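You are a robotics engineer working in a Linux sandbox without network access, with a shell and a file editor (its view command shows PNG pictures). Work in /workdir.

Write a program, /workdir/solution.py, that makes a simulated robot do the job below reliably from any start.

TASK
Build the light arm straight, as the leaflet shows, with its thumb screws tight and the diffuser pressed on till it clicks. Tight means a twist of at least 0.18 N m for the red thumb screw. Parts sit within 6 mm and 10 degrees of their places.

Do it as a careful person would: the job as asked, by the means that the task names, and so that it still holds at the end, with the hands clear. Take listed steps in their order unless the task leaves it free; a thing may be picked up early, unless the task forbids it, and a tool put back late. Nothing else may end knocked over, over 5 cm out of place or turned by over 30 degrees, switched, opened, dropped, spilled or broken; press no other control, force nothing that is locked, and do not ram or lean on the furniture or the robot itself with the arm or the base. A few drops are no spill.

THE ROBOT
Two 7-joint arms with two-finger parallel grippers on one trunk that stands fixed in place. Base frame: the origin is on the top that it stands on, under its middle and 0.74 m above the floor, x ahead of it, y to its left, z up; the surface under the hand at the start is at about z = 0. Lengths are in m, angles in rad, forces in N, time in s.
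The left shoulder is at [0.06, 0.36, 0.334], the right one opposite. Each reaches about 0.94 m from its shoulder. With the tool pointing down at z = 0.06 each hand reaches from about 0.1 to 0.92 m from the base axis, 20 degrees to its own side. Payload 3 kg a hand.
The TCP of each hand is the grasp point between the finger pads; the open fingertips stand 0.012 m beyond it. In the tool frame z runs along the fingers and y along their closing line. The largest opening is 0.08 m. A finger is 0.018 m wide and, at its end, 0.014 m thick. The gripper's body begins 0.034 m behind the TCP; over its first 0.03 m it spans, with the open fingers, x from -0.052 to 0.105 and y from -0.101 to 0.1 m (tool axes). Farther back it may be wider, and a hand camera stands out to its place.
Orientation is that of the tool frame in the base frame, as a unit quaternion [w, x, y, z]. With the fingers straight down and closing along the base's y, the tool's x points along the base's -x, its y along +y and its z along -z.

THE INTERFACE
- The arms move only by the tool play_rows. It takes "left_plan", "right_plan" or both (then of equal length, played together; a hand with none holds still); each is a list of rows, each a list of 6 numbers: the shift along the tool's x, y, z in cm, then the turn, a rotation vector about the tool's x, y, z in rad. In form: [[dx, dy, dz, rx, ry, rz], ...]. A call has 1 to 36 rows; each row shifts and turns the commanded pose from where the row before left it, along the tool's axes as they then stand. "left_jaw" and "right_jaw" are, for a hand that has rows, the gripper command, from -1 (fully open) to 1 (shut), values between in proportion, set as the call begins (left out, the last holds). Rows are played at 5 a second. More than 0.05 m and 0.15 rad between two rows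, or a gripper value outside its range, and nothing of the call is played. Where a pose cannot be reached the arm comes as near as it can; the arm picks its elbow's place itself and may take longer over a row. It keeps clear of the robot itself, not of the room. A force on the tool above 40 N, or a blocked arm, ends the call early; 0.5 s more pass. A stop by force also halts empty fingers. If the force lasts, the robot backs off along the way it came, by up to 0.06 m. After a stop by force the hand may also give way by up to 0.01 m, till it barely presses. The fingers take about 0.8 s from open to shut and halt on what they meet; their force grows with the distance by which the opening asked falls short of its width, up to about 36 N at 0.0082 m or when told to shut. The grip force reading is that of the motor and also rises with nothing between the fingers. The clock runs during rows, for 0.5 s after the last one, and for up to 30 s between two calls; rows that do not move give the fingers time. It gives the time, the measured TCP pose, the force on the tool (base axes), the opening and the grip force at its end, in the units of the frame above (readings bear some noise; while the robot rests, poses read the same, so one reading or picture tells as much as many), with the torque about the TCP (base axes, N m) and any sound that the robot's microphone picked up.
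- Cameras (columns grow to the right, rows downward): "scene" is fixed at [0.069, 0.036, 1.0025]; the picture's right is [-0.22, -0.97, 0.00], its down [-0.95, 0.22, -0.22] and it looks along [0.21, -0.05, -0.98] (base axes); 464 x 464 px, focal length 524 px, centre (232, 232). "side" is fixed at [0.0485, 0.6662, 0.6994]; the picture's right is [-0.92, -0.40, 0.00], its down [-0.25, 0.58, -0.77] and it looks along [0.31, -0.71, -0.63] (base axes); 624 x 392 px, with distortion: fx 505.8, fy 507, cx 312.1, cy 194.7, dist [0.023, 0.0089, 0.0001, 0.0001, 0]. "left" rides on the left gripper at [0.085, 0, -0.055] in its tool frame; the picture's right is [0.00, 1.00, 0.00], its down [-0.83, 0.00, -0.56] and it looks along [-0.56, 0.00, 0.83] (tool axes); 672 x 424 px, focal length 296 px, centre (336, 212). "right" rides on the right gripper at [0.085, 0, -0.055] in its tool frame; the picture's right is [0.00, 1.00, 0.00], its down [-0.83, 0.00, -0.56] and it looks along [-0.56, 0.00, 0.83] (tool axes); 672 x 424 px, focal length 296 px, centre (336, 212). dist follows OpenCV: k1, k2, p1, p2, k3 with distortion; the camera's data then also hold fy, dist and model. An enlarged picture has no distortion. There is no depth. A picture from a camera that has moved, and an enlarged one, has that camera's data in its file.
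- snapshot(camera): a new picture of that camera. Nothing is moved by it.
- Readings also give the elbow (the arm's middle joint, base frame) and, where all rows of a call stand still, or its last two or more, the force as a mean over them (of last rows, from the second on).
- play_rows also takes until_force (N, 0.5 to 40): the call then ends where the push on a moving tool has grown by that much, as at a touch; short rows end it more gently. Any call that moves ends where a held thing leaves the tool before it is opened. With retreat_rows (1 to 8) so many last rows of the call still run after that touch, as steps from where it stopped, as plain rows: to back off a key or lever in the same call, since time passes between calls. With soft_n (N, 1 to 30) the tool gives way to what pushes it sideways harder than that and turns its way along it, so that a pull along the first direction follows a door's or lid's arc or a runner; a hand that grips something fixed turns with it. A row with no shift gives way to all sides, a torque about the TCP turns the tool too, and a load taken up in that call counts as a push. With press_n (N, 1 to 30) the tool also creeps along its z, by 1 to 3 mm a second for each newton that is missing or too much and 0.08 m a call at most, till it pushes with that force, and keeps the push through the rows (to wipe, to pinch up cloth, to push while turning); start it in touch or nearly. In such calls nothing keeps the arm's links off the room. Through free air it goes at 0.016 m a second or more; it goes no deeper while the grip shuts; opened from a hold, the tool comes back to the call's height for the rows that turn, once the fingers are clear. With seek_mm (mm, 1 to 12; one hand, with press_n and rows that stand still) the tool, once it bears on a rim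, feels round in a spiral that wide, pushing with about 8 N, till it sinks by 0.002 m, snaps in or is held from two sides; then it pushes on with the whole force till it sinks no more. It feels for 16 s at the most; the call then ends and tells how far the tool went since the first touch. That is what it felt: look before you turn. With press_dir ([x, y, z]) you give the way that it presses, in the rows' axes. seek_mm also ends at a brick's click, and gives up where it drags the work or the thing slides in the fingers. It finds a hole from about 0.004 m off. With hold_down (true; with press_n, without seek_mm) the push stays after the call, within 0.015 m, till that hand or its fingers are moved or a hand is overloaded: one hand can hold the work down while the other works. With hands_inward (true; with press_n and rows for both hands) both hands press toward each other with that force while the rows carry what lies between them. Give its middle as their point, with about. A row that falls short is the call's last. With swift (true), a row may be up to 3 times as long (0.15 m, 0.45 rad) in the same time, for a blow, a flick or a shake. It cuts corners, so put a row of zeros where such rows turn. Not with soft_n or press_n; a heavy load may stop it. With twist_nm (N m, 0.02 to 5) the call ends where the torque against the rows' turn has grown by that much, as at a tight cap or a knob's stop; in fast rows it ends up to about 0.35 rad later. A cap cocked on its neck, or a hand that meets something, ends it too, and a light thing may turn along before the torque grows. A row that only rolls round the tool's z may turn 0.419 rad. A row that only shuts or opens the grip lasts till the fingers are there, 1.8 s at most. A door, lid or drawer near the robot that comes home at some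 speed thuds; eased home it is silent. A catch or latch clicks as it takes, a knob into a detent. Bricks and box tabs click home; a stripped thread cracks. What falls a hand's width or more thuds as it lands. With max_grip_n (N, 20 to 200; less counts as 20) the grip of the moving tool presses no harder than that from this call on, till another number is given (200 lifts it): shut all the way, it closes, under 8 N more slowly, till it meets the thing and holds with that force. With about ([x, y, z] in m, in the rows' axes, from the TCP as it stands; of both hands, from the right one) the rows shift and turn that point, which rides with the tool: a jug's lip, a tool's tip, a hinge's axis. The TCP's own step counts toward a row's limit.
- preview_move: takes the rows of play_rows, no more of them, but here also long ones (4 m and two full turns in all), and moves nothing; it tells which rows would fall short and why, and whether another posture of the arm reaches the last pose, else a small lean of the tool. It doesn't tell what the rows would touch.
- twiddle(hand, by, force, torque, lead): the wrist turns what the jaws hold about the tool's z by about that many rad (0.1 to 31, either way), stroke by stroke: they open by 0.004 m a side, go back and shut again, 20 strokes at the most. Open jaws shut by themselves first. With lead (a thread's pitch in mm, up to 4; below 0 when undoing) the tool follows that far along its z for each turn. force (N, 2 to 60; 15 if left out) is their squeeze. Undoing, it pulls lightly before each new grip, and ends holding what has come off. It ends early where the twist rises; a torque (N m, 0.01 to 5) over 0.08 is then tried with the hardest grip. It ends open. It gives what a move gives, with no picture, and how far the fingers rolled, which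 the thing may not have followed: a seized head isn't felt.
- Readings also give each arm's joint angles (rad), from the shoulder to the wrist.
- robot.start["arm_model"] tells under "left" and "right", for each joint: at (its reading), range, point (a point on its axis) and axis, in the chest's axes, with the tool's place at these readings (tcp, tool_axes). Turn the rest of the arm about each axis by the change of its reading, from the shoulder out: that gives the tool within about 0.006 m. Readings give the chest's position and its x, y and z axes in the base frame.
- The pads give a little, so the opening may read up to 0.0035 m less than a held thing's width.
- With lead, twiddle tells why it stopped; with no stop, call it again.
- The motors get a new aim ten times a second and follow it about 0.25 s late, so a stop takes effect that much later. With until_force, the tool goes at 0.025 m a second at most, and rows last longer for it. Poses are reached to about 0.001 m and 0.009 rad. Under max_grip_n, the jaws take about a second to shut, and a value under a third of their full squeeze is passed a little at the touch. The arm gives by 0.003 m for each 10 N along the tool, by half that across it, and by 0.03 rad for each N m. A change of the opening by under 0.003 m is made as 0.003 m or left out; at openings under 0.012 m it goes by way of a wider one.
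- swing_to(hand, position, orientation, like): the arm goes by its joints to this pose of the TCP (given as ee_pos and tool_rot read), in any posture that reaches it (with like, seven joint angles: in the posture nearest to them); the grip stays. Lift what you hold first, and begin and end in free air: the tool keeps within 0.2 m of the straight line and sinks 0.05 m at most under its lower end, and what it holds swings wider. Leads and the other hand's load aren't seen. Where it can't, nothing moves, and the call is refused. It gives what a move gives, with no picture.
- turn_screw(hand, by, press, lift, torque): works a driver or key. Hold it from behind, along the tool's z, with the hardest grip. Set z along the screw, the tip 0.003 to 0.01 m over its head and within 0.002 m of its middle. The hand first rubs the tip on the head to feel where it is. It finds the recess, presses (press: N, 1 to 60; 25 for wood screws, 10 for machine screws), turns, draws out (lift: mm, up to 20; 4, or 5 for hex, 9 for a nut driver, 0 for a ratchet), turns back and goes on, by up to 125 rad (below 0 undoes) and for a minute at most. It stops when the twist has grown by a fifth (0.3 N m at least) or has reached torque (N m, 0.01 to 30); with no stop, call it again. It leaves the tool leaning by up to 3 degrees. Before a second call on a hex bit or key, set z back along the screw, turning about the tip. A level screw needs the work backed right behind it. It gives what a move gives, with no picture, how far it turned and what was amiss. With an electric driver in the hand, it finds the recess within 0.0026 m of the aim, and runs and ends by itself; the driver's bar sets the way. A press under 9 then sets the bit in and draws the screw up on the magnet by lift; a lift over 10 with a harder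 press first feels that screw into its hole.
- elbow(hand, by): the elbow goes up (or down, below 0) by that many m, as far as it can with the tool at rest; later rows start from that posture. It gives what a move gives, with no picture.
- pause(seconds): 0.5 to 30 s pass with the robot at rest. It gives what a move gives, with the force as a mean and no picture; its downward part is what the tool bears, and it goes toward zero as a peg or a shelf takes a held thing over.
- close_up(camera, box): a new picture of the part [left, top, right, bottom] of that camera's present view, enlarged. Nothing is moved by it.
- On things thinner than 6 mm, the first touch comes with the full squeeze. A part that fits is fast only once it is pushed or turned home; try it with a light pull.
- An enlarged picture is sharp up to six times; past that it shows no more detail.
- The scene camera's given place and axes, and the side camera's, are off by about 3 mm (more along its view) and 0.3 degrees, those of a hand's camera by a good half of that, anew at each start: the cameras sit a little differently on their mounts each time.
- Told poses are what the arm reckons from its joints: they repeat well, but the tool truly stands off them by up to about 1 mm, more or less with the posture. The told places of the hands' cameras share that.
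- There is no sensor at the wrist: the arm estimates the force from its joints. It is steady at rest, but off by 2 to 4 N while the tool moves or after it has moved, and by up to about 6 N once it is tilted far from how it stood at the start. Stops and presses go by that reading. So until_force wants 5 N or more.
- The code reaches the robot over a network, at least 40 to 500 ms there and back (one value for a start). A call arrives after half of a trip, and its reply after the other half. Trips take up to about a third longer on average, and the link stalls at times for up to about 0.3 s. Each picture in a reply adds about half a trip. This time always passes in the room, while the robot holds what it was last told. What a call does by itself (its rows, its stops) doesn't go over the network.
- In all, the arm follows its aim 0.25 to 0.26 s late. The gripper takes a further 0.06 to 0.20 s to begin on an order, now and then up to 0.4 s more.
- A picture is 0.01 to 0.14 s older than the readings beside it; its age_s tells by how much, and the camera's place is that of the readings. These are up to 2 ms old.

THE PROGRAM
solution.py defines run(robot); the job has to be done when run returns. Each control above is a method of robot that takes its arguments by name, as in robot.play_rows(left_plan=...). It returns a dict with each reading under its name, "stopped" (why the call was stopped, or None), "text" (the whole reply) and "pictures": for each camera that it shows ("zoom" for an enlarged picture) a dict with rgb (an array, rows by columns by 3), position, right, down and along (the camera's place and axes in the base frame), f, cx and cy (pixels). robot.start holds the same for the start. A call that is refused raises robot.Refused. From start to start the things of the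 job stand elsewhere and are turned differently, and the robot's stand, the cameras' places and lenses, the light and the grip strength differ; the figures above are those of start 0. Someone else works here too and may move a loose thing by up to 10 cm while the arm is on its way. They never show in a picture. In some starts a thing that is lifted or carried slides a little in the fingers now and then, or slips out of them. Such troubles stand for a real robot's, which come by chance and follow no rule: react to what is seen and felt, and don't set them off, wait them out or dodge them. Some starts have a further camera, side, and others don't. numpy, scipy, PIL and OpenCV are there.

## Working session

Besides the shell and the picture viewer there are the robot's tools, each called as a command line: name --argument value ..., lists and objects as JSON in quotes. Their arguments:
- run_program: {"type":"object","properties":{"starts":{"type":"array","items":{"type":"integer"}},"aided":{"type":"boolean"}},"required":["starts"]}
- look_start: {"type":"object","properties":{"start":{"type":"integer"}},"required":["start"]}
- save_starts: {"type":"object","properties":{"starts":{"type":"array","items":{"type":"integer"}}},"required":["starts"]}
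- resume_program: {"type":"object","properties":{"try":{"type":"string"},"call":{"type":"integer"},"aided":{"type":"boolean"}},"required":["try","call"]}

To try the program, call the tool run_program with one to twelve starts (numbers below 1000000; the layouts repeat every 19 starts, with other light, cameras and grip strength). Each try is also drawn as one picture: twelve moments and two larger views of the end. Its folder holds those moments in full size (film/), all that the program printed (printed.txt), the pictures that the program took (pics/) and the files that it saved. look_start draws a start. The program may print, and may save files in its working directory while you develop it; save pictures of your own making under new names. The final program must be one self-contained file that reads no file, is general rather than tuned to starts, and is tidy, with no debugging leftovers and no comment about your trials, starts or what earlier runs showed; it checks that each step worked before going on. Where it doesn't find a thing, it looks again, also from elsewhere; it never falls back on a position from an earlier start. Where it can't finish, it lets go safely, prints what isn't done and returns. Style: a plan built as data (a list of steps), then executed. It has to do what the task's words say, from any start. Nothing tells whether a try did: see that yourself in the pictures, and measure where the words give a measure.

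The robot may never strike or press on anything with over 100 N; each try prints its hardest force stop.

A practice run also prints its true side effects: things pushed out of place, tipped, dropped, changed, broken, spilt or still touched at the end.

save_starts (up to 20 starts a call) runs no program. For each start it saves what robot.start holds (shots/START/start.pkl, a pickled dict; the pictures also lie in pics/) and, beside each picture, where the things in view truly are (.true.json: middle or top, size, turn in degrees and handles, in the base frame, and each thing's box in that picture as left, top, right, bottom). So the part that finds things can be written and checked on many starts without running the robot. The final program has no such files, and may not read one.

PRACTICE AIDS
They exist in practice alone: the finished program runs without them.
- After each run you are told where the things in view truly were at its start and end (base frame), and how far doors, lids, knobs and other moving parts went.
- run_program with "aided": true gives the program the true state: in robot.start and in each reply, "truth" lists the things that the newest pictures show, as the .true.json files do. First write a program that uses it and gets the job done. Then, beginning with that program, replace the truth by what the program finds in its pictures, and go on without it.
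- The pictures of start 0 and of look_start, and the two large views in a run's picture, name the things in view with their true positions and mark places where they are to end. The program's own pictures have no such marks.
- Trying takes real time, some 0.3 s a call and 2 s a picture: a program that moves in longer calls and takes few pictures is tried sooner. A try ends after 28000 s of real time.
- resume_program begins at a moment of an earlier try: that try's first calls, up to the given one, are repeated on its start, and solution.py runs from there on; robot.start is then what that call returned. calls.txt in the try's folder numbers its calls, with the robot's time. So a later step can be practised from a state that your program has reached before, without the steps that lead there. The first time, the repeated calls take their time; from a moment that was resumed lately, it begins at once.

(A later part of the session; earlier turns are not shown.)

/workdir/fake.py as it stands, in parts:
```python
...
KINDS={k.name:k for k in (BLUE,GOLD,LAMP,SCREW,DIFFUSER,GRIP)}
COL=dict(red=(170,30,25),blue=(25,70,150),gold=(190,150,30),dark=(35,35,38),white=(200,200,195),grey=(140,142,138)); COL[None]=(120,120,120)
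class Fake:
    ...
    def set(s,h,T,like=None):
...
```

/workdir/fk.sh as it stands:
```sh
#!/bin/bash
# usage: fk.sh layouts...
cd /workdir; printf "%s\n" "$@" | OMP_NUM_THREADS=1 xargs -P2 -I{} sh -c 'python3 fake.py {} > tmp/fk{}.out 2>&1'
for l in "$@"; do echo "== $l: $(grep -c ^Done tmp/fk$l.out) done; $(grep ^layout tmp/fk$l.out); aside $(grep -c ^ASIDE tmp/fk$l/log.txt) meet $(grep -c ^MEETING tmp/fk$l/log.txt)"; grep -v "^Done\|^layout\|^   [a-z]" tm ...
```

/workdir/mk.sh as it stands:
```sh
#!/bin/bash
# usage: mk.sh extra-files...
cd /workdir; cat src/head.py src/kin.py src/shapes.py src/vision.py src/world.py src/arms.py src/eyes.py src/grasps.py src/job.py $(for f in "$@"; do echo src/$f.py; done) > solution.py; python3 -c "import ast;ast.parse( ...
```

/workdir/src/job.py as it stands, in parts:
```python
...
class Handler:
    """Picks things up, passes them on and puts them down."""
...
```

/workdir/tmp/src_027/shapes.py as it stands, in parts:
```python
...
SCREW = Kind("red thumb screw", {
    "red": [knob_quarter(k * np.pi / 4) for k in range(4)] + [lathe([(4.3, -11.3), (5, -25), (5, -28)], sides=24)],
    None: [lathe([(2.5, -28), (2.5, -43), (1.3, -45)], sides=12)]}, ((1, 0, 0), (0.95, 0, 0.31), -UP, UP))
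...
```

```bash
cd /workdir && cat > src/e14.py <<'EOF'

# harness: every step that carries something fails once with the thing in the hand
_seen = set()
_fetch = Handler.fetch
def _fetch_once(self, thing, goal):
    visit = _fetch(self, thing, goal)
    key = (thing.kind.name, len(self.world.built))
    if key not in _seen:
        _seen.add(key)
        raise (Undone if thing.kind is SCREW and len(self.world.built) != 3 else Trouble)("FORCED")
    return visit
Handler.fetch = _fetch_once
EOF
sed -i "s/COL\[None\]=(120,120,120)/COL[None]=(120,120,120); COL['pale']=COL['white']/" fake.py; grep -c "pale" fake.py; timeout 550 ./fk.sh 3 17; ./mk.sh debug e14
```

```text
1
== 3: 12 done; layout 3 sim 1022 s, cpu 54 s, 112 views; aside 2 meet 21
== 17: 12 done; layout 17 sim 1033 s, cpu 57 s, 111 views; aside 2 meet 28
2228 solution.py
```

run_program --starts '[91,92,93,94,95,96,97,98,99,100,101,102]' --aided false

```text
start 91: the program ran to its end; ended at 1551 s after 758 calls; force stops 0; side effects: none; picture: runs/029_start91/film.png
truly, at the start (base frame, m): long blue arm middle [0.245, -0.031, 0.017], turned -150.0 degrees; short gold arm middle [0.354, 0.034, 0.017], turned 152.0 degrees; video lamp middle [0.356, -0.057, 0.018], turned 0.0 degrees; red thumb screw middle [0.433, 0.044, 0.036], turned -90.0 degrees; red thumb screw middle [0.408, 0.1, 0.021], turned -124.0 degrees; red thumb screw middle [0.419, -0.189, 0.013], turned -5.0 degrees; white diffuser middle [0.262, 0.102, 0.016], turned 27.0 degrees; light arm leaflet middle [0.59, 0.029, 0.133], turned -89.0 degrees; screw holder middle [0.433, 0.0, 0.019], turned -90.0 degrees; hand grip middle [0.365, 0.196, 0.019], turned -90.0 degrees
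truly, at the end (base frame, m): long blue arm middle [0.365, 0.102, 0.017], turned -90.0 degrees; short gold arm middle [0.365, 0.037, 0.017], turned -91.0 degrees; video lamp middle [0.364, -0.017, 0.018], turned -90.0 degrees; red thumb screw middle [0.365, 0.063, 0.031], turned -114.0 degrees; red thumb screw middle [0.365, 0.143, 0.031], turned -75.0 degrees; red thumb screw middle [0.364, 0.011, 0.031], turned 153.0 degrees; white diffuser middle [0.364, -0.029, 0.03], turned -63.0 degrees; hand grip middle [0.365, 0.195, 0.019], turned -90.0 degrees
Done: find the board and the hand grip
Trying to slide the long blue arm into the grip: FORCED
Done: slide the long blue arm into the grip
Trying to stand the first thumb screw in its joint: FORCED
Done: slide the long blue arm into the grip
Done: stand the first thumb screw in its joint
Done: tighten the first thumb screw
Trying to slide the short gold arm into the blue one: FORCED
Done: slide the short gold arm into the blue one
Trying to stand the second thumb screw in its joint: FORCED
Done: stand the second thumb screw in its joint
Done: tighten the second thumb screw
Trying to slide the lamp into the gold arm: FORCED
Done: slide the lamp into the gold arm
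Trying to stand the third thumb screw in its joint: FORCED
Done: slide the lamp into the gold arm
Done: stand the third thumb screw in its joint
Done: tighten the third thumb screw
Trying to set the diffuser on the lamp: FORCED
Done: set the diffuser on the lamp
Done: press the diffuser on till it clicks

start 92: the program ran to its end; ended at 1699 s after 803 calls; force stops 0; side effects: none; picture: runs/029_start92/film.png
truly, at the start (base frame, m): long blue arm middle [0.212, 0.147, 0.017], turned -81.0 degrees; short gold arm middle [0.236, 0.035, 0.017], turned 26.0 degrees; video lamp middle [0.234, -0.079, 0.018], turned 47.0 degrees; red thumb screw middle [0.352, 0.137, 0.021], turned 91.0 degrees; red thumb screw middle [0.432, 0.068, 0.013], turned 33.0 degrees; red thumb screw middle [0.141, -0.238, 0.012], turned -58.0 degrees; white diffuser middle [0.136, -0.066, 0.008], turned -50.0 degrees; light arm leaflet middle [0.557, 0.12, 0.133], turned -88.0 degrees; hand grip middle [0.315, 0.196, 0.019], turned -90.0 degrees; screw holder middle [0.383, 0.0, 0.019], turned -90.0 degrees
truly, at the end (base frame, m): long blue arm middle [0.316, 0.102, 0.017], turned -90.0 degrees; short gold arm middle [0.316, 0.036, 0.017], turned -89.0 degrees; video lamp middle [0.316, -0.018, 0.018], turned -91.0 degrees; red thumb screw middle [0.316, 0.062, 0.031], turned -24.0 degrees; red thumb screw middle [0.315, 0.142, 0.031], turned 20.0 degrees; red thumb screw middle [0.317, 0.01, 0.031], turned 19.0 degrees; white diffuser middle [0.316, -0.03, 0.03], turned 3.0 degrees; light arm leaflet middle [0.557, 0.12, 0.133], turned -88.0 degrees; hand grip middle [0.315, 0.194, 0.019], turned -90.0 degrees
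Done: find the board and the hand grip
Trying to slide the long blue arm into the grip: FORCED
Done: slide the long blue arm into the grip
Trying to stand the first thumb screw in its joint: FORCED
Done: slide the long blue arm into the grip
Done: stand the first thumb screw in its joint
Done: tighten the first thumb screw
Trying to slide the short gold arm into the blue one: FORCED
Done: slide the short gold arm into the blue one
Trying to stand the second thumb screw in its joint: FORCED
Done: stand the second thumb screw in its joint
Done: tighten the second thumb screw
Trying to slide the lamp into the gold arm: FORCED
Done: slide the lamp into the gold arm
Trying to stand the third thumb screw in its joint: FORCED
Done: slide the lamp into the gold arm
Done: stand the third thumb screw in its joint
Done: tighten the third thumb screw
Trying to set the diffuser on the lamp: FORCED
Done: set the diffuser on the lamp
Done: press the diffuser on till it clicks

start 93: the program ran to its end; ended at 1665 s after 797 calls; force stops 0; side effects: none; picture: runs/029_start93/film.png
truly, at the start (base frame, m): long blue arm middle [0.3, 0.26, 0.017], turned 165.0 degrees; short gold arm middle [0.328, 0.013, 0.017], turned -70.0 degrees; video lamp middle [0.159, -0.255, 0.01], turned 87.0 degrees; red thumb screw middle [0.426, 0.035, 0.021], turned -111.0 degrees; red thumb screw middle [0.423, 0.096, 0.021], turned 144.0 degrees; red thumb screw middle [0.195, -0.171, 0.013], turned -161.0 degrees; white diffuser middle [0.285, -0.226, 0.016], turned -87.0 degrees; light arm leaflet middle [0.607, 0.058, 0.133], turned -84.0 degrees; hand grip middle [0.365, 0.146, 0.019], turned -90.0 degrees; screw holder middle [0.433, -0.05, 0.019], turned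 -90.0 degrees; light arm board middle [0.345, 0.03, 0.008], turned -90.0 degrees
truly, at the end (base frame, m): long blue arm middle [0.365, 0.052, 0.017], turned -90.0 degrees; short gold arm middle [0.365, -0.013, 0.017], turned -90.0 degrees; video lamp middle [0.365, -0.066, 0.018], turned -90.0 degrees; red thumb screw middle [0.366, 0.093, 0.031], turned 62.0 degrees; red thumb screw middle [0.365, 0.012, 0.031], turned 65.0 degrees; red thumb screw middle [0.365, -0.039, 0.031], turned 151.0 degrees; white diffuser middle [0.365, -0.079, 0.03], turned -113.0 degrees; light arm leaflet middle [0.607, 0.058, 0.133], turned -84.0 degrees; hand grip middle [0.366, 0.145, 0.019], turned -90.0 degrees
Done: find the board and the hand grip
Trying to slide the long blue arm into the grip: FORCED
Done: slide the long blue arm into the grip
Trying to stand the first thumb screw in its joint: FORCED
Done: slide the long blue arm into the grip
Done: stand the first thumb screw in its joint
Done: tighten the first thumb screw
Trying to slide the short gold arm into the blue one: FORCED
Done: slide the short gold arm into the blue one
Trying to stand the second thumb screw in its joint: FORCED
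Done: stand the second thumb screw in its joint
Done: tighten the second thumb screw
Trying to slide the lamp into the gold arm: FORCED
Done: slide the lamp into the gold arm
Trying to stand the third thumb screw in its joint: FORCED
Done: slide the lamp into the gold arm
Done: stand the third thumb screw in its joint
Done: tighten the third thumb screw
Trying to set the diffuser on the lamp: FORCED
Done: set the diffuser on the lamp
Done: press the diffuser on till it clicks

start 94: the program ran to its end; ended at 2047 s after 1072 calls; force stops 0; side effects: none; picture: runs/029_start94/film.png
truly, at the start (base frame, m): long blue arm middle [0.189, 0.22, 0.017], turned 34.0 degrees; short gold arm middle [0.288, 0.047, 0.017], turned 100.0 degrees; video lamp middle [0.17, 0.125, 0.018], turned -36.0 degrees; red thumb screw middle [0.406, 0.192, 0.013], turned 81.0 degrees; red thumb screw middle [0.433, 0.146, 0.012], turned -15.0 degrees; red thumb screw middle [0.345, -0.248, 0.013], turned 47.0 degrees; white diffuser middle [0.162, -0.157, 0.013], turned -109.0 degrees; light arm leaflet middle [0.557, 0.077, 0.133], turned -90.0 degrees; screw holder middle [0.383, 0.0, 0.019], turned -90.0 degrees; hand grip middle [0.315, 0.196, 0.019], turned -90.0 degrees
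truly, at the end (base frame, m): long blue arm middle [0.316, 0.101, 0.017], turned -90.0 degrees; short gold arm middle [0.316, 0.035, 0.017], turned -90.0 degrees; video lamp middle [0.315, -0.019, 0.018], turned -91.0 degrees; red thumb screw middle [0.316, 0.141, 0.031], turned -176.0 degrees; red thumb screw middle [0.316, 0.061, 0.031], turned 37.0 degrees; red thumb screw middle [0.316, 0.009, 0.031], turned -104.0 degrees; white diffuser middle [0.315, -0.031, 0.03], turned -162.0 degrees; light arm leaflet middle [0.557, 0.077, 0.133], turned -90.0 degrees; hand grip middle [0.316, 0.193, 0.019], turned -90.0 degrees
Done: find the board and the hand grip
Trying to slide the long blue arm into the grip: FORCED
Trying to slide the long blue arm into the grip: the long blue arm slipped out of the right hand
Trying to slide the long blue arm into the grip: no grip is found that brings the long blue arm to its place
Done: slide the long blue arm into the grip
Trying to stand the first thumb screw in its joint: FORCED
Done: slide the long blue arm into the grip
Done: stand the first thumb screw in its joint
Done: tighten the first thumb screw
Trying to slide the short gold arm into the blue one: FORCED
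Done: slide the short gold arm into the blue one
Trying to stand the second thumb screw in its joint: FORCED
Done: stand the second thumb screw in its joint
Done: tighten the second thumb screw
Trying to slide the lamp into the gold arm: the video lamp slipped out of the right hand
Trying to slide the lamp into the gold arm: FORCED
Done: slide the lamp into the gold arm
Trying to stand the third thumb screw in its joint: FORCED
Done: slide the lamp into the gold arm
Done: stand the third thumb screw in its joint
Done: tighten the third thumb screw
Trying to set the diffuser on the lamp: FORCED
Done: set the diffuser on the lamp
Done: press the diffuser on till it clicks

start 95: the program ran to its end; ended at 1439 s after 725 calls; force stops 0; side effects: none; picture: runs/029_start95/film.png
truly, at the start (base frame, m): long blue arm middle [0.274, 0.22, 0.017], turned -30.0 degrees; short gold arm middle [0.283, -0.009, 0.017], turned 69.0 degrees; video lamp middle [0.238, 0.126, 0.018], turned 36.0 degrees; red thumb screw middle [0.42, 0.087, 0.021], turned 48.0 degrees; red thumb screw middle [0.509, -0.037, 0.013], turned -15.0 degrees; red thumb screw middle [0.263, -0.123, 0.021], turned -157.0 degrees; white diffuser middle [0.301, -0.199, 0.016], turned -71.0 degrees; light arm leaflet middle [0.628, 0.018, 0.133], turned -90.0 degrees; hand grip middle [0.365, 0.146, 0.019], turned -90.0 degrees; screw holder middle [0.433, -0.05, 0.019], turned -90.0 degrees; light arm board middle [0.345, 0.03, 0.008], turned -90.0 degrees
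truly, at the end (base frame, m): long blue arm middle [0.365, 0.052, 0.017], turned -90.0 degrees; short gold arm middle [0.365, -0.014, 0.017], turned -90.0 degrees; video lamp middle [0.365, -0.067, 0.018], turned -91.0 degrees; red thumb screw middle [0.365, -0.04, 0.031], turned -53.0 degrees; red thumb screw middle [0.365, 0.012, 0.031], turned 168.0 degrees; red thumb screw middle [0.365, 0.092, 0.031], turned -15.0 degrees; white diffuser middle [0.365, -0.08, 0.03], turned 49.0 degrees; hand grip middle [0.365, 0.144, 0.019], turned -90.0 degrees
Done: find the board and the hand grip
Trying to slide the long blue arm into the grip: FORCED
Done: slide the long blue arm into the grip
Trying to stand the first thumb screw in its joint: FORCED
Done: slide the long blue arm into the grip
Done: stand the first thumb screw in its joint
Done: tighten the first thumb screw
Trying to slide the short gold arm into the blue one: FORCED
Done: slide the short gold arm into the blue one
Trying to stand the second thumb screw in its joint: FORCED
Done: stand the second thumb screw in its joint
Done: tighten the second thumb screw
Trying to slide the lamp into the gold arm: the right hand did not get hold of the video lamp
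Trying to slide the lamp into the gold arm: FORCED
Done: slide the lamp into the gold arm
Trying to stand the third thumb screw in its joint: FORCED
Done: slide the lamp into the gold arm
Done: stand the third thumb screw in its joint
Done: tighten the third thumb screw
Trying to set the diffuser on the lamp: FORCED
Done: set the diffuser on the lamp
Done: press the diffuser on till it clicks

start 96: the program ran to its end; ended at 1712 s after 832 calls; force stops 0; side effects: none; picture: runs/029_start96/film.png
truly, at the start (base frame, m): long blue arm middle [0.265, 0.077, 0.017], turned 138.0 degrees; short gold arm middle [0.283, -0.073, 0.017], turned 160.0 degrees; video lamp middle [0.459, -0.192, 0.018], turned 106.0 degrees; red thumb screw middle [0.455, 0.036, 0.013], turned 83.0 degrees; red thumb screw middle [0.39, -0.049, 0.02], turned -22.0 degrees; red thumb screw middle [0.447, -0.3, 0.009], turned -4.0 degrees; white diffuser middle [0.345, -0.136, 0.016], turned 102.0 degrees; light arm leaflet middle [0.616, 0.059, 0.133], turned -86.0 degrees; hand grip middle [0.365, 0.146, 0.019], turned -90.0 degrees; screw holder middle [0.433, -0.05, 0.019], turned -90.0 degrees; light arm board middle [0.345, 0.03, 0.008], turned -90.0 degrees
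truly, at the end (base frame, m): long blue arm middle [0.366, 0.052, 0.017], turned -90.0 degrees; short gold arm middle [0.366, -0.013, 0.017], turned -90.0 degrees; video lamp middle [0.366, -0.067, 0.018], turned -90.0 degrees; red thumb screw middle [0.366, 0.012, 0.031], turned -101.0 degrees; red thumb screw middle [0.366, 0.092, 0.031], turned -119.0 degrees; red thumb screw middle [0.366, -0.039, 0.031], turned 167.0 degrees; white diffuser middle [0.366, -0.079, 0.03], turned -180.0 degrees; light arm leaflet middle [0.616, 0.059, 0.133], turned -86.0 degrees; hand grip middle [0.367, 0.145, 0.019], turned -90.0 degrees
Done: find the board and the hand grip
Trying to slide the long blue arm into the grip: FORCED
Trying to slide the long blue arm into the grip: the long blue arm slipped out of the right hand
Trying to slide the long blue arm into the grip: the right hand did not get hold of the long blue arm
Done: slide the long blue arm into the grip
Trying to stand the first thumb screw in its joint: FORCED
Done: slide the long blue arm into the grip
Trying to stand the first thumb screw in its joint: the red thumb screw slipped out of the right hand
Done: stand the first thumb screw in its joint
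Done: tighten the first thumb screw
Trying to slide the short gold arm into the blue one: FORCED
Done: slide the short gold arm into the blue one
Trying to stand the second thumb screw in its joint: FORCED
Done: stand the second thumb screw in its joint
Done: tighten the second thumb screw
Trying to slide the lamp into the gold arm: FORCED
Done: slide the lamp into the gold arm
Trying to stand the third thumb screw in its joint: the red thumb screw slipped out of the right hand
Trying to stand the third thumb screw in its joint: FORCED
Done: slide the lamp into the gold arm
Done: stand the third thumb screw in its joint
Done: tighten the third thumb screw
Trying to set the diffuser on the lamp: FORCED
Done: set the diffuser on the lamp
Done: press the diffuser on till it clicks

start 97: the program ran to its end; ended at 2142 s after 1033 calls; force stops 0; side effects: none; picture: runs/029_start97/film.png
truly, at the start (base frame, m): long blue arm middle [0.232, 0.262, 0.017], turned -108.0 degrees; short gold arm middle [0.38, -0.012, 0.017], turned -98.0 degrees; video lamp middle [0.261, -0.218, 0.018], turned -13.0 degrees; red thumb screw middle [0.418, 0.086, 0.021], turned -146.0 degrees; red thumb screw middle [0.414, 0.153, 0.021], turned 46.0 degrees; red thumb screw middle [0.469, -0.237, 0.013], turned -21.0 degrees; white diffuser middle [0.344, -0.239, 0.016], turned -165.0 degrees; light arm leaflet middle [0.578, 0.018, 0.133], turned -90.0 degrees; screw holder middle [0.433, -0.05, 0.019], turned -90.0 degrees; hand grip middle [0.365, 0.146, 0.019], turned -90.0 degrees
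truly, at the end (base frame, m): long blue arm middle [0.365, 0.052, 0.017], turned -90.0 degrees; short gold arm middle [0.365, -0.014, 0.017], turned -90.0 degrees; video lamp middle [0.366, -0.067, 0.018], turned -89.0 degrees; red thumb screw middle [0.365, 0.012, 0.031], turned 121.0 degrees; red thumb screw middle [0.365, 0.092, 0.031], turned -58.0 degrees; red thumb screw middle [0.366, -0.04, 0.031], turned 84.0 degrees; white diffuser middle [0.366, -0.079, 0.03], turned 98.0 degrees; hand grip middle [0.365, 0.145, 0.019], turned -90.0 degrees
Done: find the board and the hand grip
Trying to slide the long blue arm into the grip: FORCED
Trying to slide the long blue arm into the grip: the left hand did not get hold of the long blue arm
Trying to slide the long blue arm into the grip: the long blue arm slipped out of the left hand
Trying to slide the long blue arm into the grip: the short gold arm slipped out of the left hand
Done: slide the long blue arm into the grip
Trying to stand the first thumb screw in its joint: the red thumb screw slipped out of the right hand
Trying to stand the first thumb screw in its joint: FORCED
Done: slide the long blue arm into the grip
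Done: stand the first thumb screw in its joint
Done: tighten the first thumb screw
Trying to slide the short gold arm into the blue one: FORCED
Done: slide the short gold arm into the blue one
Trying to stand the second thumb screw in its joint: FORCED
Done: stand the second thumb screw in its joint
Done: tighten the second thumb screw
Trying to slide the lamp into the gold arm: FORCED
Done: slide the lamp into the gold arm
Trying to stand the third thumb screw in its joint: FORCED
Done: slide the lamp into the gold arm
Done: stand the third thumb screw in its joint
Done: tighten the third thumb screw
Trying to set the diffuser on the lamp: FORCED
Done: set the diffuser on the lamp
Done: press the diffuser on till it clicks

start 98: the program ran to its end; ended at 1477 s after 768 calls; force stops 0; side effects: none; picture: runs/029_start98/film.png
truly, at the start (base frame, m): long blue arm middle [0.274, 0.31, 0.017], turned -143.0 degrees; short gold arm middle [0.333, -0.006, 0.017], turned 177.0 degrees; video lamp middle [0.224, -0.115, 0.018], turned 26.0 degrees; red thumb screw middle [0.38, 0.05, 0.021], turned -174.0 degrees; red thumb screw middle [0.449, 0.119, 0.017], turned -8.0 degrees; red thumb screw middle [0.335, -0.139, 0.017], turned 97.0 degrees; white diffuser middle [0.228, 0.082, 0.016], turned -127.0 degrees; light arm leaflet middle [0.613, 0.111, 0.133], turned -88.0 degrees; screw holder middle [0.433, 0.0, 0.019], turned -90.0 degrees; light arm board middle [0.345, 0.08, 0.008], turned -90.0 degrees; hand grip middle [0.365, 0.196, 0.019], turned -90.0 degrees
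truly, at the end (base frame, m): long blue arm middle [0.364, 0.103, 0.017], turned -90.0 degrees; short gold arm middle [0.364, 0.037, 0.017], turned -89.0 degrees; video lamp middle [0.365, -0.017, 0.018], turned -90.0 degrees; red thumb screw middle [0.364, 0.011, 0.031], turned -12.0 degrees; red thumb screw middle [0.364, 0.063, 0.031], turned 169.0 degrees; red thumb screw middle [0.364, 0.143, 0.031], turned 95.0 degrees; white diffuser middle [0.365, -0.029, 0.03], turned -129.0 degrees; light arm leaflet middle [0.613, 0.111, 0.133], turned -88.0 degrees; hand grip middle [0.364, 0.196, 0.019], turned -90.0 degrees
Done: find the board and the hand grip
Trying to slide the long blue arm into the grip: FORCED
Done: slide the long blue arm into the grip
Trying to stand the first thumb screw in its joint: FORCED
Done: slide the long blue arm into the grip
Done: stand the first thumb screw in its joint
Done: tighten the first thumb screw
Trying to slide the short gold arm into the blue one: FORCED
Done: slide the short gold arm into the blue one
Trying to stand the second thumb screw in its joint: FORCED
Done: stand the second thumb screw in its joint
Done: tighten the second thumb screw
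Trying to slide the lamp into the gold arm: FORCED
Done: slide the lamp into the gold arm
Trying to stand the third thumb screw in its joint: FORCED
Done: slide the lamp into the gold arm
Done: stand the third thumb screw in its joint
Done: tighten the third thumb screw
Trying to set the diffuser on the lamp: FORCED
Done: set the diffuser on the lamp
Done: press the diffuser on till it clicks

start 99: the program ran to its end; ended at 1197 s after 709 calls; force stops 0; side effects: none; picture: runs/029_start99/film.png
truly, at the start (base frame, m): long blue arm middle [0.269, 0.044, 0.017], turned 7.0 degrees; short gold arm middle [0.324, -0.071, 0.017], turned -15.0 degrees; video lamp middle [0.337, -0.226, 0.018], turned 140.0 degrees; red thumb screw middle [0.444, -0.068, 0.021], turned 47.0 degrees; red thumb screw middle [0.413, 0.048, 0.017], turned 107.0 degrees; red thumb screw middle [0.455, -0.32, 0.013], turned 88.0 degrees; white diffuser middle [0.241, -0.336, 0.014], turned 73.0 degrees; light arm leaflet middle [0.6, -0.042, 0.133], turned -93.0 degrees; screw holder middle [0.433, -0.15, 0.019], turned -90.0 degrees; hand grip middle [0.365, 0.046, 0.019], turned -90.0 degrees; light arm board middle [0.345, -0.07, 0.008], turned -90.0 degrees
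truly, at the end (base frame, m): long blue arm middle [0.365, -0.047, 0.017], turned -89.0 degrees; short gold arm middle [0.599, 0.141, 0.012], turned -12.0 degrees; video lamp middle [0.337, -0.226, 0.018], turned 140.0 degrees; red thumb screw middle [0.281, 0.067, 0.021], turned -169.0 degrees; red thumb screw middle [0.364, -0.007, 0.031], turned -28.0 degrees; red thumb screw middle [0.455, -0.32, 0.013], turned 89.0 degrees; white diffuser middle [0.24, -0.337, 0.014], turned 73.0 degrees; screw holder middle [0.433, -0.15, 0.019], turned -90.0 degrees; light arm leaflet middle [0.6, -0.042, 0.133], turned -93.0 degrees
Done: find the board and the hand grip
Trying to slide the long blue arm into the grip: FORCED
Done: slide the long blue arm into the grip
Trying to stand the first thumb screw in its joint: FORCED
Done: slide the long blue arm into the grip
Trying to stand the first thumb screw in its joint: the red thumb screw has slid in the right hand
Done: stand the first thumb screw in its joint
Done: tighten the first thumb screw
Trying to slide the short gold arm into the blue one: FORCED
Trying to slide the short gold arm into the blue one: the short gold arm slipped out of the left hand
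Trying to slide the short gold arm into the blue one: the short gold arm is no longer where it was
Trying to slide the short gold arm into the blue one: the short gold arm is no longer where it was
Trying to slide the short gold arm into the blue one: no short gold arm is to be found
Trying to slide the short gold arm into the blue one: no short gold arm is to be found
Trying to slide the short gold arm into the blue one: the short gold arm is no longer where it was
Trying to slide the short gold arm into the blue one: no short gold arm is to be found
Trying to slide the short gold arm into the blue one: no short gold arm is to be found
Trying to slide the short gold arm into the blue one: the short gold arm is no longer where it was
Trying to slide the short gold arm into the blue one: no short gold arm is to be found
Trying to slide the short gold arm into the blue one: no short gold arm is to be found
Not done: slide the short gold arm into the blue one
Not done: stand the second thumb screw in its joint
Not done: tighten the second thumb screw
Not done: slide the lamp into the gold arm
Not done: stand the third thumb screw in its joint
Not done: tighten the third thumb screw
Not done: set the diffuser on the lamp
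Not done: press the diffuser on till it clicks

start 100: the program ran to its end; ended at 1349 s after 709 calls; force stops 0; side effects: none; picture: runs/029_start100/film.png
truly, at the start (base frame, m): long blue arm middle [0.217, 0.139, 0.015], turned 28.0 degrees; short gold arm middle [0.309, -0.012, 0.017], turned 124.0 degrees; video lamp middle [0.371, -0.129, 0.018], turned -80.0 degrees; red thumb screw middle [0.403, 0.091, 0.021], turned -107.0 degrees; red thumb screw middle [0.427, 0.03, 0.017], turned 12.0 degrees; red thumb screw middle [0.321, -0.162, 0.021], turned -82.0 degrees; white diffuser middle [0.502, -0.309, 0.008], turned 6.0 degrees; light arm leaflet middle [0.606, -0.022, 0.133], turned -87.0 degrees; screw holder middle [0.433, -0.1, 0.019], turned -90.0 degrees; hand grip middle [0.365, 0.096, 0.019], turned -90.0 degrees
truly, at the end (base frame, m): long blue arm middle [0.364, 0.002, 0.017], turned -90.0 degrees; short gold arm middle [0.365, -0.063, 0.017], turned -89.0 degrees; video lamp middle [0.366, -0.117, 0.018], turned -90.0 degrees; red thumb screw middle [0.364, -0.038, 0.031], turned -96.0 degrees; red thumb screw middle [0.365, 0.042, 0.031], turned -46.0 degrees; red thumb screw middle [0.365, -0.089, 0.031], turned 5.0 degrees; white diffuser middle [0.366, -0.129, 0.03], turned 44.0 degrees; screw holder middle [0.433, -0.101, 0.019], turned -90.0 degrees; light arm leaflet middle [0.606, -0.022, 0.133], turned -87.0 degrees
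Done: find the board and the hand grip
Trying to slide the long blue arm into the grip: FORCED
Done: slide the long blue arm into the grip
Trying to stand the first thumb screw in its joint: FORCED
Done: slide the long blue arm into the grip
Done: stand the first thumb screw in its joint
Done: tighten the first thumb screw
Trying to slide the short gold arm into the blue one: FORCED
Done: slide the short gold arm into the blue one
Trying to stand the second thumb screw in its joint: FORCED
Done: stand the second thumb screw in its joint
Done: tighten the second thumb screw
Trying to slide the lamp into the gold arm: FORCED
Done: slide the lamp into the gold arm
Trying to stand the third thumb screw in its joint: FORCED
Done: slide the lamp into the gold arm
Done: stand the third thumb screw in its joint
Done: tighten the third thumb screw
Trying to set the diffuser on the lamp: FORCED
Done: set the diffuser on the lamp
Done: press the diffuser on till it clicks

start 101: the program ran to its end; ended at 1624 s after 739 calls; force stops 0; side effects: none; picture: runs/029_start101/film.png
truly, at the start (base frame, m): long blue arm middle [0.283, 0.209, 0.017], turned 105.0 degrees; short gold arm middle [0.309, -0.013, 0.017], turned -66.0 degrees; video lamp middle [0.447, -0.159, 0.018], turned 136.0 degrees; red thumb screw middle [0.486, 0.022, 0.012], turned -153.0 degrees; red thumb screw middle [0.404, 0.11, 0.017], turned 149.0 degrees; red thumb screw middle [0.358, -0.18, 0.021], turned 108.0 degrees; white diffuser middle [0.308, -0.201, 0.014], turned -107.0 degrees; light arm leaflet middle [0.616, 0.062, 0.133], turned -88.0 degrees; hand grip middle [0.365, 0.196, 0.019], turned -90.0 degrees; screw holder middle [0.433, 0.0, 0.019],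 turned -90.0 degrees; light arm board middle [0.345, 0.08, 0.008], turned -90.0 degrees
truly, at the end (base frame, m): long blue arm middle [0.363, 0.101, 0.017], turned -90.0 degrees; short gold arm middle [0.364, 0.036, 0.017], turned -90.0 degrees; video lamp middle [0.363, -0.018, 0.018], turned -90.0 degrees; red thumb screw middle [0.364, 0.061, 0.031], turned -36.0 degrees; red thumb screw middle [0.364, 0.01, 0.031], turned -10.0 degrees; red thumb screw middle [0.363, 0.142, 0.031], turned -3.0 degrees; white diffuser middle [0.364, -0.031, 0.03], turned 113.0 degrees; hand grip middle [0.363, 0.194, 0.019], turned -90.0 degrees; light arm leaflet middle [0.616, 0.062, 0.133], turned -88.0 degrees
Done: find the board and the hand grip
Trying to slide the long blue arm into the grip: FORCED
Done: slide the long blue arm into the grip
Trying to stand the first thumb screw in its joint: FORCED
Done: slide the long blue arm into the grip
Done: stand the first thumb screw in its joint
Done: tighten the first thumb screw
Trying to slide the short gold arm into the blue one: FORCED
Done: slide the short gold arm into the blue one
Trying to stand the second thumb screw in its joint: FORCED
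Done: stand the second thumb screw in its joint
Done: tighten the second thumb screw
Trying to slide the lamp into the gold arm: FORCED
Done: slide the lamp into the gold arm
Trying to stand the third thumb screw in its joint: FORCED
Done: slide the lamp into the gold arm
Done: stand the third thumb screw in its joint
Done: tighten the third thumb screw
Trying to set the diffuser on the lamp: FORCED
Done: set the diffuser on the lamp
Done: press the diffuser on till it clicks

start 102: the program ran to its end; ended at 1732 s after 876 calls; force stops 0; side effects: none; picture: runs/029_start102/film.png
truly, at the start (base frame, m): long blue arm middle [0.292, 0.213, 0.017], turned -39.0 degrees; short gold arm middle [0.271, 0.033, 0.017], turned 86.0 degrees; video lamp middle [0.172, 0.046, 0.018], turned -11.0 degrees; red thumb screw middle [0.397, 0.079, 0.021], turned 82.0 degrees; red thumb screw middle [0.371, -0.012, 0.021], turned 119.0 degrees; red thumb screw middle [0.408, -0.286, 0.013], turned 99.0 degrees; white diffuser middle [0.304, -0.25, 0.016], turned 87.0 degrees; light arm leaflet middle [0.546, 0.009, 0.133], turned -87.0 degrees; screw holder middle [0.383, -0.1, 0.019], turned -90.0 degrees; hand grip middle [0.315, 0.096, 0.019], turned -90.0 degrees; light arm board middle [0.295, -0.02, 0.008], turned -90.0 degrees
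truly, at the end (base frame, m): long blue arm middle [0.314, 0.003, 0.017], turned -90.0 degrees; short gold arm middle [0.313, -0.063, 0.017], turned -91.0 degrees; video lamp middle [0.313, -0.116, 0.018], turned -90.0 degrees; red thumb screw middle [0.314, -0.037, 0.031], turned 172.0 degrees; red thumb screw middle [0.314, 0.043, 0.031], turned -136.0 degrees; red thumb screw middle [0.313, -0.089, 0.031], turned -11.0 degrees; white diffuser middle [0.313, -0.128, 0.03], turned 116.0 degrees
Done: find the board and the hand grip
Trying to slide the long blue arm into the grip: FORCED
Done: slide the long blue arm into the grip
Trying to stand the first thumb screw in its joint: FORCED
Done: slide the long blue arm into the grip
Trying to stand the first thumb screw in its joint: the left hand did not get hold of the red thumb screw
Done: stand the first thumb screw in its joint
Done: tighten the first thumb screw
Trying to slide the short gold arm into the blue one: FORCED
Trying to slide the short gold arm into the blue one: the short gold arm does not sit right in its joint
Trying to slide the short gold arm into the blue one: the short gold arm does not sit right in its joint
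Done: slide the short gold arm into the blue one
Trying to stand the second thumb screw in its joint: FORCED
Done: stand the second thumb screw in its joint
Done: tighten the second thumb screw
Trying to slide the lamp into the gold arm: FORCED
Done: slide the lamp into the gold arm
Trying to stand the third thumb screw in its joint: FORCED
Done: slide the lamp into the gold arm
Done: stand the third thumb screw in its joint
Done: tighten the third thumb screw
Trying to set the diffuser on the lamp: FORCED
Done: set the diffuser on the lamp
Done: press the diffuser on till it clicks
```

```bash
cd /workdir && grep -v pause runs/029_start99/log.txt | grep -B22 -A75 "gold arm slipped" | cut -c1-200
```

```text
     identify white diffuser 0.94 [ 240.54 -333.62   11.94] yaw 0.07 up [0.164 0.248 0.955]
SURVEYED thumb [278.  66.  23.]; gold [271. -45.  17.]; thumb [ 454. -319.   16.]; lamp [ 337. -226.   18.]; diffuser [ 239. -336.   20.] [2.6s cpu]
INSPECT short gold arm [271.05 -44.96   7.97] yaw 89.89 up [-0.001 -0.003  1.   ]
   584.7 swing_to left {} -> [311.  -44.9 119.7] F[1.7, -3.2, -0.5] w 0.0392 gf 0 q[ 0.69  0.19  0.31  2.48 -0.13  0.48 -2.03] (3.3s)
  view 73 left f 1366
     identify short gold arm 0.96 [270.76 -43.67   7.94] yaw 90.19 up [-0.001  0.001  1.   ]
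INSPECTED [1.0s cpu]
PICKING short gold arm goal: left tool [270.8 -43.7  22.7] z [-0. -0. -1.] y [-1. -0.  0.] lean 0 open 29 cost 0.71 | grasp [ 0.   0.  14.8] z [ 0.  0. -1.] w 15.4 [0.8s cpu]
   590.1 swing_to left {} -> [270.4 -44.1 114.8] F[1.4, -3.5, -1.8] w 0.0392 gf 0 q[ 0.42  0.19  0.63  2.54 -0.26  0.46 -3.43] (2.8s)
   591.1 play_rows left {'left_plan': 1, 'left_jaw': 0.2649999999999999} -> [270.3 -44.2 114.7] F[1.4, -3.4, -1.8] w 0.0291 gf 0  (0.6s)
  view 74 left f 1001
REFIT True short gold arm share 0.91 (1) [271.35 -43.93   8.17] yaw 90.26 up [-0.013  0.008  1.   ] moved [ 0.65 -0.15  0.23] 0.8deg [0.1s cpu]
   593.2 play_rows left {'left_plan': 1} -> [271.9 -44.2 114.8] F[0.8, -2.5, -2.9] w 0.0291 gf 0  (0.6s)
   597.4 play_rows left {'left_plan': 4, 'until_force': 10} -> [271.5 -43.6  22.7] F[1.0, -2.4, -1.9] w 0.0291 gf 0  (2.9s)
   598.6 play_rows left {'left_plan': 1, 'left_jaw': 1.0, 'max_grip_n': 200} -> [271.6 -43.5  22.8] F[1.1, -2.5, -1.9] w 0.0154 gf 28  (1.1s)
   600.8 play_rows left {'left_plan': 8} -> [272.3 -43.5 115.3] F[3.3, -1.4, -3.4] w 0.0154 gf 27  (2.8s)
  view 75 left f 619
HELD True short gold arm share 0.87 (1) [272.72 -44.2  100.7 ] yaw 90.47 up [0.    0.004 1.   ] moved [ 0.5  -0.61  0.35] 0.9deg hold [ 0.47 -0.52 14.41] axis [ 0.016  0.003 -1.   ] [0.1s cpu]
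FETCHED left tool [ 366.3 -139.8   22.4] z [ 0.    0.02 -1.  ] y [ 1. -0.  0.] lean 1 open 30 cost 0.49 | grasp [ 0.7  0.5 14.4] z [-0.02  0.   -1.  ] w 15.9 [1.0s cpu]
===== Trying to slide the short gold arm into the blue one: FORCED
SURVEY
   608.8 play_rows left {'left_plan': 1, 'left_jaw': 0.5} -> [539.2 389.5 350.1] F[1.8, -4.1, -1.7] w 0.0199 gf 0  (0.9s)
===== Trying to slide the short gold arm into the blue one: the short gold arm slipped out of the left hand
SURVEY
  view 76 scene f 874
     identify red thumb screw 0.93 [283.82  44.65  20.89] yaw -40.86 up [ 0.995  0.059 -0.083]
     identify video lamp 0.10 [362.4    3.75   8.01] yaw 90.82 up [-0.002 -0.003  1.   ]
  view 77 scene f 904
     identify red thumb screw 0.94 [ 476.05 -319.16   16.24] yaw -96.43 up [ 0.977 -0.212  0.024]
     identify video lamp 0.16 [ 232.73 -337.08   12.11] yaw -74.98 up [0.157 0.084 0.984]
     identify video lamp 0.86 [ 326.9  -217.93    7.88] yaw 140.64 up [-0. -0.  1.]
     identify white diffuser 0.88 [ 239.87 -335.65   14.72] yaw 0.67 up [ 0.206 -0.223  0.953]
   614.8 swing_to left {} -> [349.4 119.6 299.8] F[2.2, -2.0, -2.0] w 0.0199 gf 0 q[ 0.51 -0.5   0.18  2.65  0.1   0.99  0.61] (1.8s)
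  view 78 left f 296
   618.5 swing_to left {} -> [540.4 389.3 349.9] F[2.7, -3.0, -2.5] w 0.0199 gf 0 q[ 0.02 -0.21 -0.08  2.26 -0.02  1.09 -0.05] (2.0s)
   620.9 swing_to right {} -> [ 350.  -119.8  299.6] F[0.5, -0.1, 2.8] w 0.0386 gf 0 q[ 0.45 -0.5   0.23  2.65  0.13  0.99  0.59] (1.8s)
  view 79 right f 296
   624.5 swing_to right {} -> [ 540.  -379.   349.9] F[-1.3, -0.5, 2.0] w 0.0386 gf 0 q[-0.07 -0.22  0.03  2.26  0.01  1.09 -0.05] (2.0s)
   627.3 swing_to left {} -> [300.    0.  300.1] F[0.9, -2.5, -0.8] w 0.0199 gf 0 q[ 0.74 -0.32  0.23  2.49  0.09  0.96 -0.69] (2.0s)
  view 80 left f 296
   630.7 swing_to left {} -> [540.8 390.8 349.8] F[2.3, -3.5, -0.2] w 0.0199 gf 0 q[ 0.03 -0.21 -0.09  2.26 -0.02  1.09 -0.05] (1.8s)
   632.7 swing_to right {} -> [299.6   1.5 300.6] F[-0.5, -0.2, 1.9] w 0.0386 gf 0 q[ 0.67 -0.32  0.31  2.48  0.12  0.97 -0.71] (1.5s)
  view 81 right f 296
   636.0 swing_to right {} -> [ 540.1 -380.3  349.5] F[0.0, 0.3, 0.6] w 0.0386 gf 0 q[-0.06 -0.21  0.02  2.26  0.01  1.1  -0.04] (1.7s)
   637.8 swing_to left {} -> [350.3 360.3 300.3] F[0.8, -1.5, -0.7] w 0.0199 gf 0 q[ 0.03 -0.83 -0.03  2.87 -0.03  1.1   0.02] (1.5s)
  view 82 left f 296
     identify short gold arm 0.61 [606.63 138.95  17.65] yaw 165.26 up [-0.  0. -1.]
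SURVEYED thumb [279.  66.  23.]; thumb [ 454. -319.   16.]; lamp [ 337. -226.   18.]; diffuser [ 238. -334.   23.]; gold [607. 139.   9.] [2.9s cpu]
INSPECT short gold arm [606.63 138.95  17.65] yaw 165.26 up [-0.  0. -1.]
   642.5 swing_to left {} -> [537.6 178.8 120.1] F[0.2, -2.2, -0.8] w 0.0199 gf 0 q[ 0.29  0.26  0.07  2.36 -0.04  0.52 -0.13] (2.7s)
  view 83 left f 1208
     identify short gold arm 0.12 [611.32 113.61   8.99] yaw 65.11 up [0.001 1.    0.   ]
===== Trying to slide the short gold arm into the blue one: the short gold arm is no longer where it was
SURVEY
   646.0 swing_to left {} -> [540.4 390.2 350.2] F[1.8, -3.4, -0.8] w 0.0199 gf 0 q[ 0.07 -0.21 -0.13  2.26 -0.03  1.09 -0.04] (2.0s)
  view 84 scene f 874
     identify red thumb screw 0.93 [283.97  44.69  20.47] yaw -40.16 up [ 0.994  0.063 -0.087]
     identify video lamp 0.10 [362.47   2.72   7.96] yaw 91.41 up [ 0.001 -0.003  1.   ]
     identify white diffuser 0.02 [432.28 -44.97  24.29] yaw -1.59 up [-0.005 -0.001 -1.   ]
  view 85 scene f 904
     identify red thumb screw 0.95 [ 476.   -319.2    16.28] yaw 91.94 up [0.843 0.537 0.025]
     identify video lamp 0.14 [ 232.15 -337.36   12.46] yaw -75.82 up [0.166 0.061 0.984]
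     identify video lamp 0.86 [ 326.9  -217.93    7.88] yaw 140.58 up [-0. -0.  1.]
     identify white diffuser 0.94 [ 240.56 -333.64   11.9 ] yaw 0.29 up [0.166 0.246 0.955]
   652.1 swing_to left {} -> [349.9 120.  300.7] F[2.9, -2.0, -0.9] w 0.0199 gf 0 q[ 0.5  -0.5   0.18  2.65  0.1   0.98  0.61] (2.1s)
  view 86 left f 296
   655.8 swing_to left {} -> [539.7 389.3 350. ] F[1.4, -1.6, -0.4] w 0.0199 gf 0 q[ 0.04 -0.22 -0.09  2.26 -0.02  1.09 -0.04] (1.7s)
   658.2 swing_to right {} -> [ 350.5 -119.9  300.1] F[0.0, 0.4, 2.2] w 0.0386 gf 0 q[ 0.45 -0.5   0.23  2.65  0.13  0.99  0.58] (1.8s)
  view 87 right f 296
   661.8 swing_to right {} -> [ 539.5 -379.3  349.7] F[-1.1, -0.2, 2.7] w 0.0386 gf 0 q[-0.06 -0.22  0.02  2.26  0.    1.09 -0.05] (1.9s)
   663.8 swing_to left {} -> [299.4  -1.5 300.4] F[1.1, -2.9, -1.9] w 0.0199 gf 0 q[ 0.74 -0.31  0.24  2.48  0.09  0.96 -0.68] (1.6s)
  view 88 left f 296
   667.1 swing_to left {} -> [540.3 390.3 350. ] F[0.4, -2.9, -0.2] w 0.0199 gf 0 q[ 0.05 -0.21 -0.11  2.26 -0.02  1.1  -0.04] (1.7s)
   669.8 swing_to right {} -> [300.6   0.3 299.9] F[-0.8, 0.3, 0.4] w 0.0386 gf 0 q[ 0.67 -0.32  0.3   2.49  0.12  0.96 -0.71] (1.8s)
  view 89 right f 296
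   673.1 swing_to right {} -> [ 540.9 -381.6  349.9] F[-0.8, 0.4, 1.4] w 0.0386 gf 0 q[-0.03 -0.21 -0.02  2.26 -0.    1.09 -0.04] (1.6s)
   675.6 swing_to left {} -> [350.5 359.6 300.4] F[3.4, -2.9, -2.8] w 0.0199 gf 0 q[ 0.02 -0.83 -0.02  2.87 -0.02  1.1   0.02] (1.8s)
  view 90 left f 296
     identify short gold arm 0.61 [603.74 140.52   0.18] yaw -15.10 up [0.001 0.    1.   ]
SURVEYED thumb [279.  66.  22.]; thumb [ 454. -319.   16.]; lamp [ 337. -226.   18.]; diffuser [ 239. -336.   20.]; gold [604. 141.   9.] [3.0s cpu]
INSPECT short gold arm [603.74 140.52   0.18] yaw -15.10 up [0.001 0.    1.   ]
   680.4 swing_to left {} -> [534.6 180.1 119.8] F[0.1, -3.4, -0.6] w 0.0199 gf 0 q[ 0.28  0.25  0.08  2.38 -0.04  0.52 -0.13] (2.5s)
  view 91 left f 1207
     identify short gold arm 0.16 [604.85 139.59   0.56] yaw -13.51 up [ 0. -0.  1.]
===== Trying to slide the short gold arm into the blue one: the short gold arm is no longer where it was
SURVEY
   683.7 swing_to left {} -> [539.9 390.2 350.2] F[0.9, -3.8, -2.5] w 0.0199 gf 0 q[ 0.06 -0.22 -0.12  2.26 -0.02  1.09 -0.04] (1.4s)
  view 92 scene f 874
     identify red thumb screw 0.93 [283.88  44.66  20.79] yaw -42.92 up [ 0.995  0.057 -0.088]
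     identify video lamp 0.09 [362.26   6.72   7.98] yaw 91.02 up [ 0.001 -0.003  1.   ]
     identify white diffuser 0.02 [432.36 -45.92  24.31] yaw -1.32 up [-0.001 -0.    -1.   ]
  view 93 scene f 904
     identify red thumb screw 0.94 [ 475.99 -319.15   16.37] yaw 92.39 up [0.845 0.535 0.027]
     identify video lamp 0.15 [ 232.36 -337.17   11.89] yaw -75.45 up [0.154 0.067 0.986]
     identify video lamp 0.86 [ 326.9  -217.94    7.88] yaw 140.60 up [-0. -0.  1.]
     identify white diffuser 0.94 [ 240.52 -333.64   11.92] yaw 0.73 up [0.165 0.244 0.956]
   689.7 swing_to left {} -> [349.9 119.5 299.7] F[1.7, -3.2, -1.7] w 0.0199 gf 0 q[ 0.5  -0.5   0.19  2.65  0.1   0.99  0.61] (1.9s)
  view 94 left f 296
```

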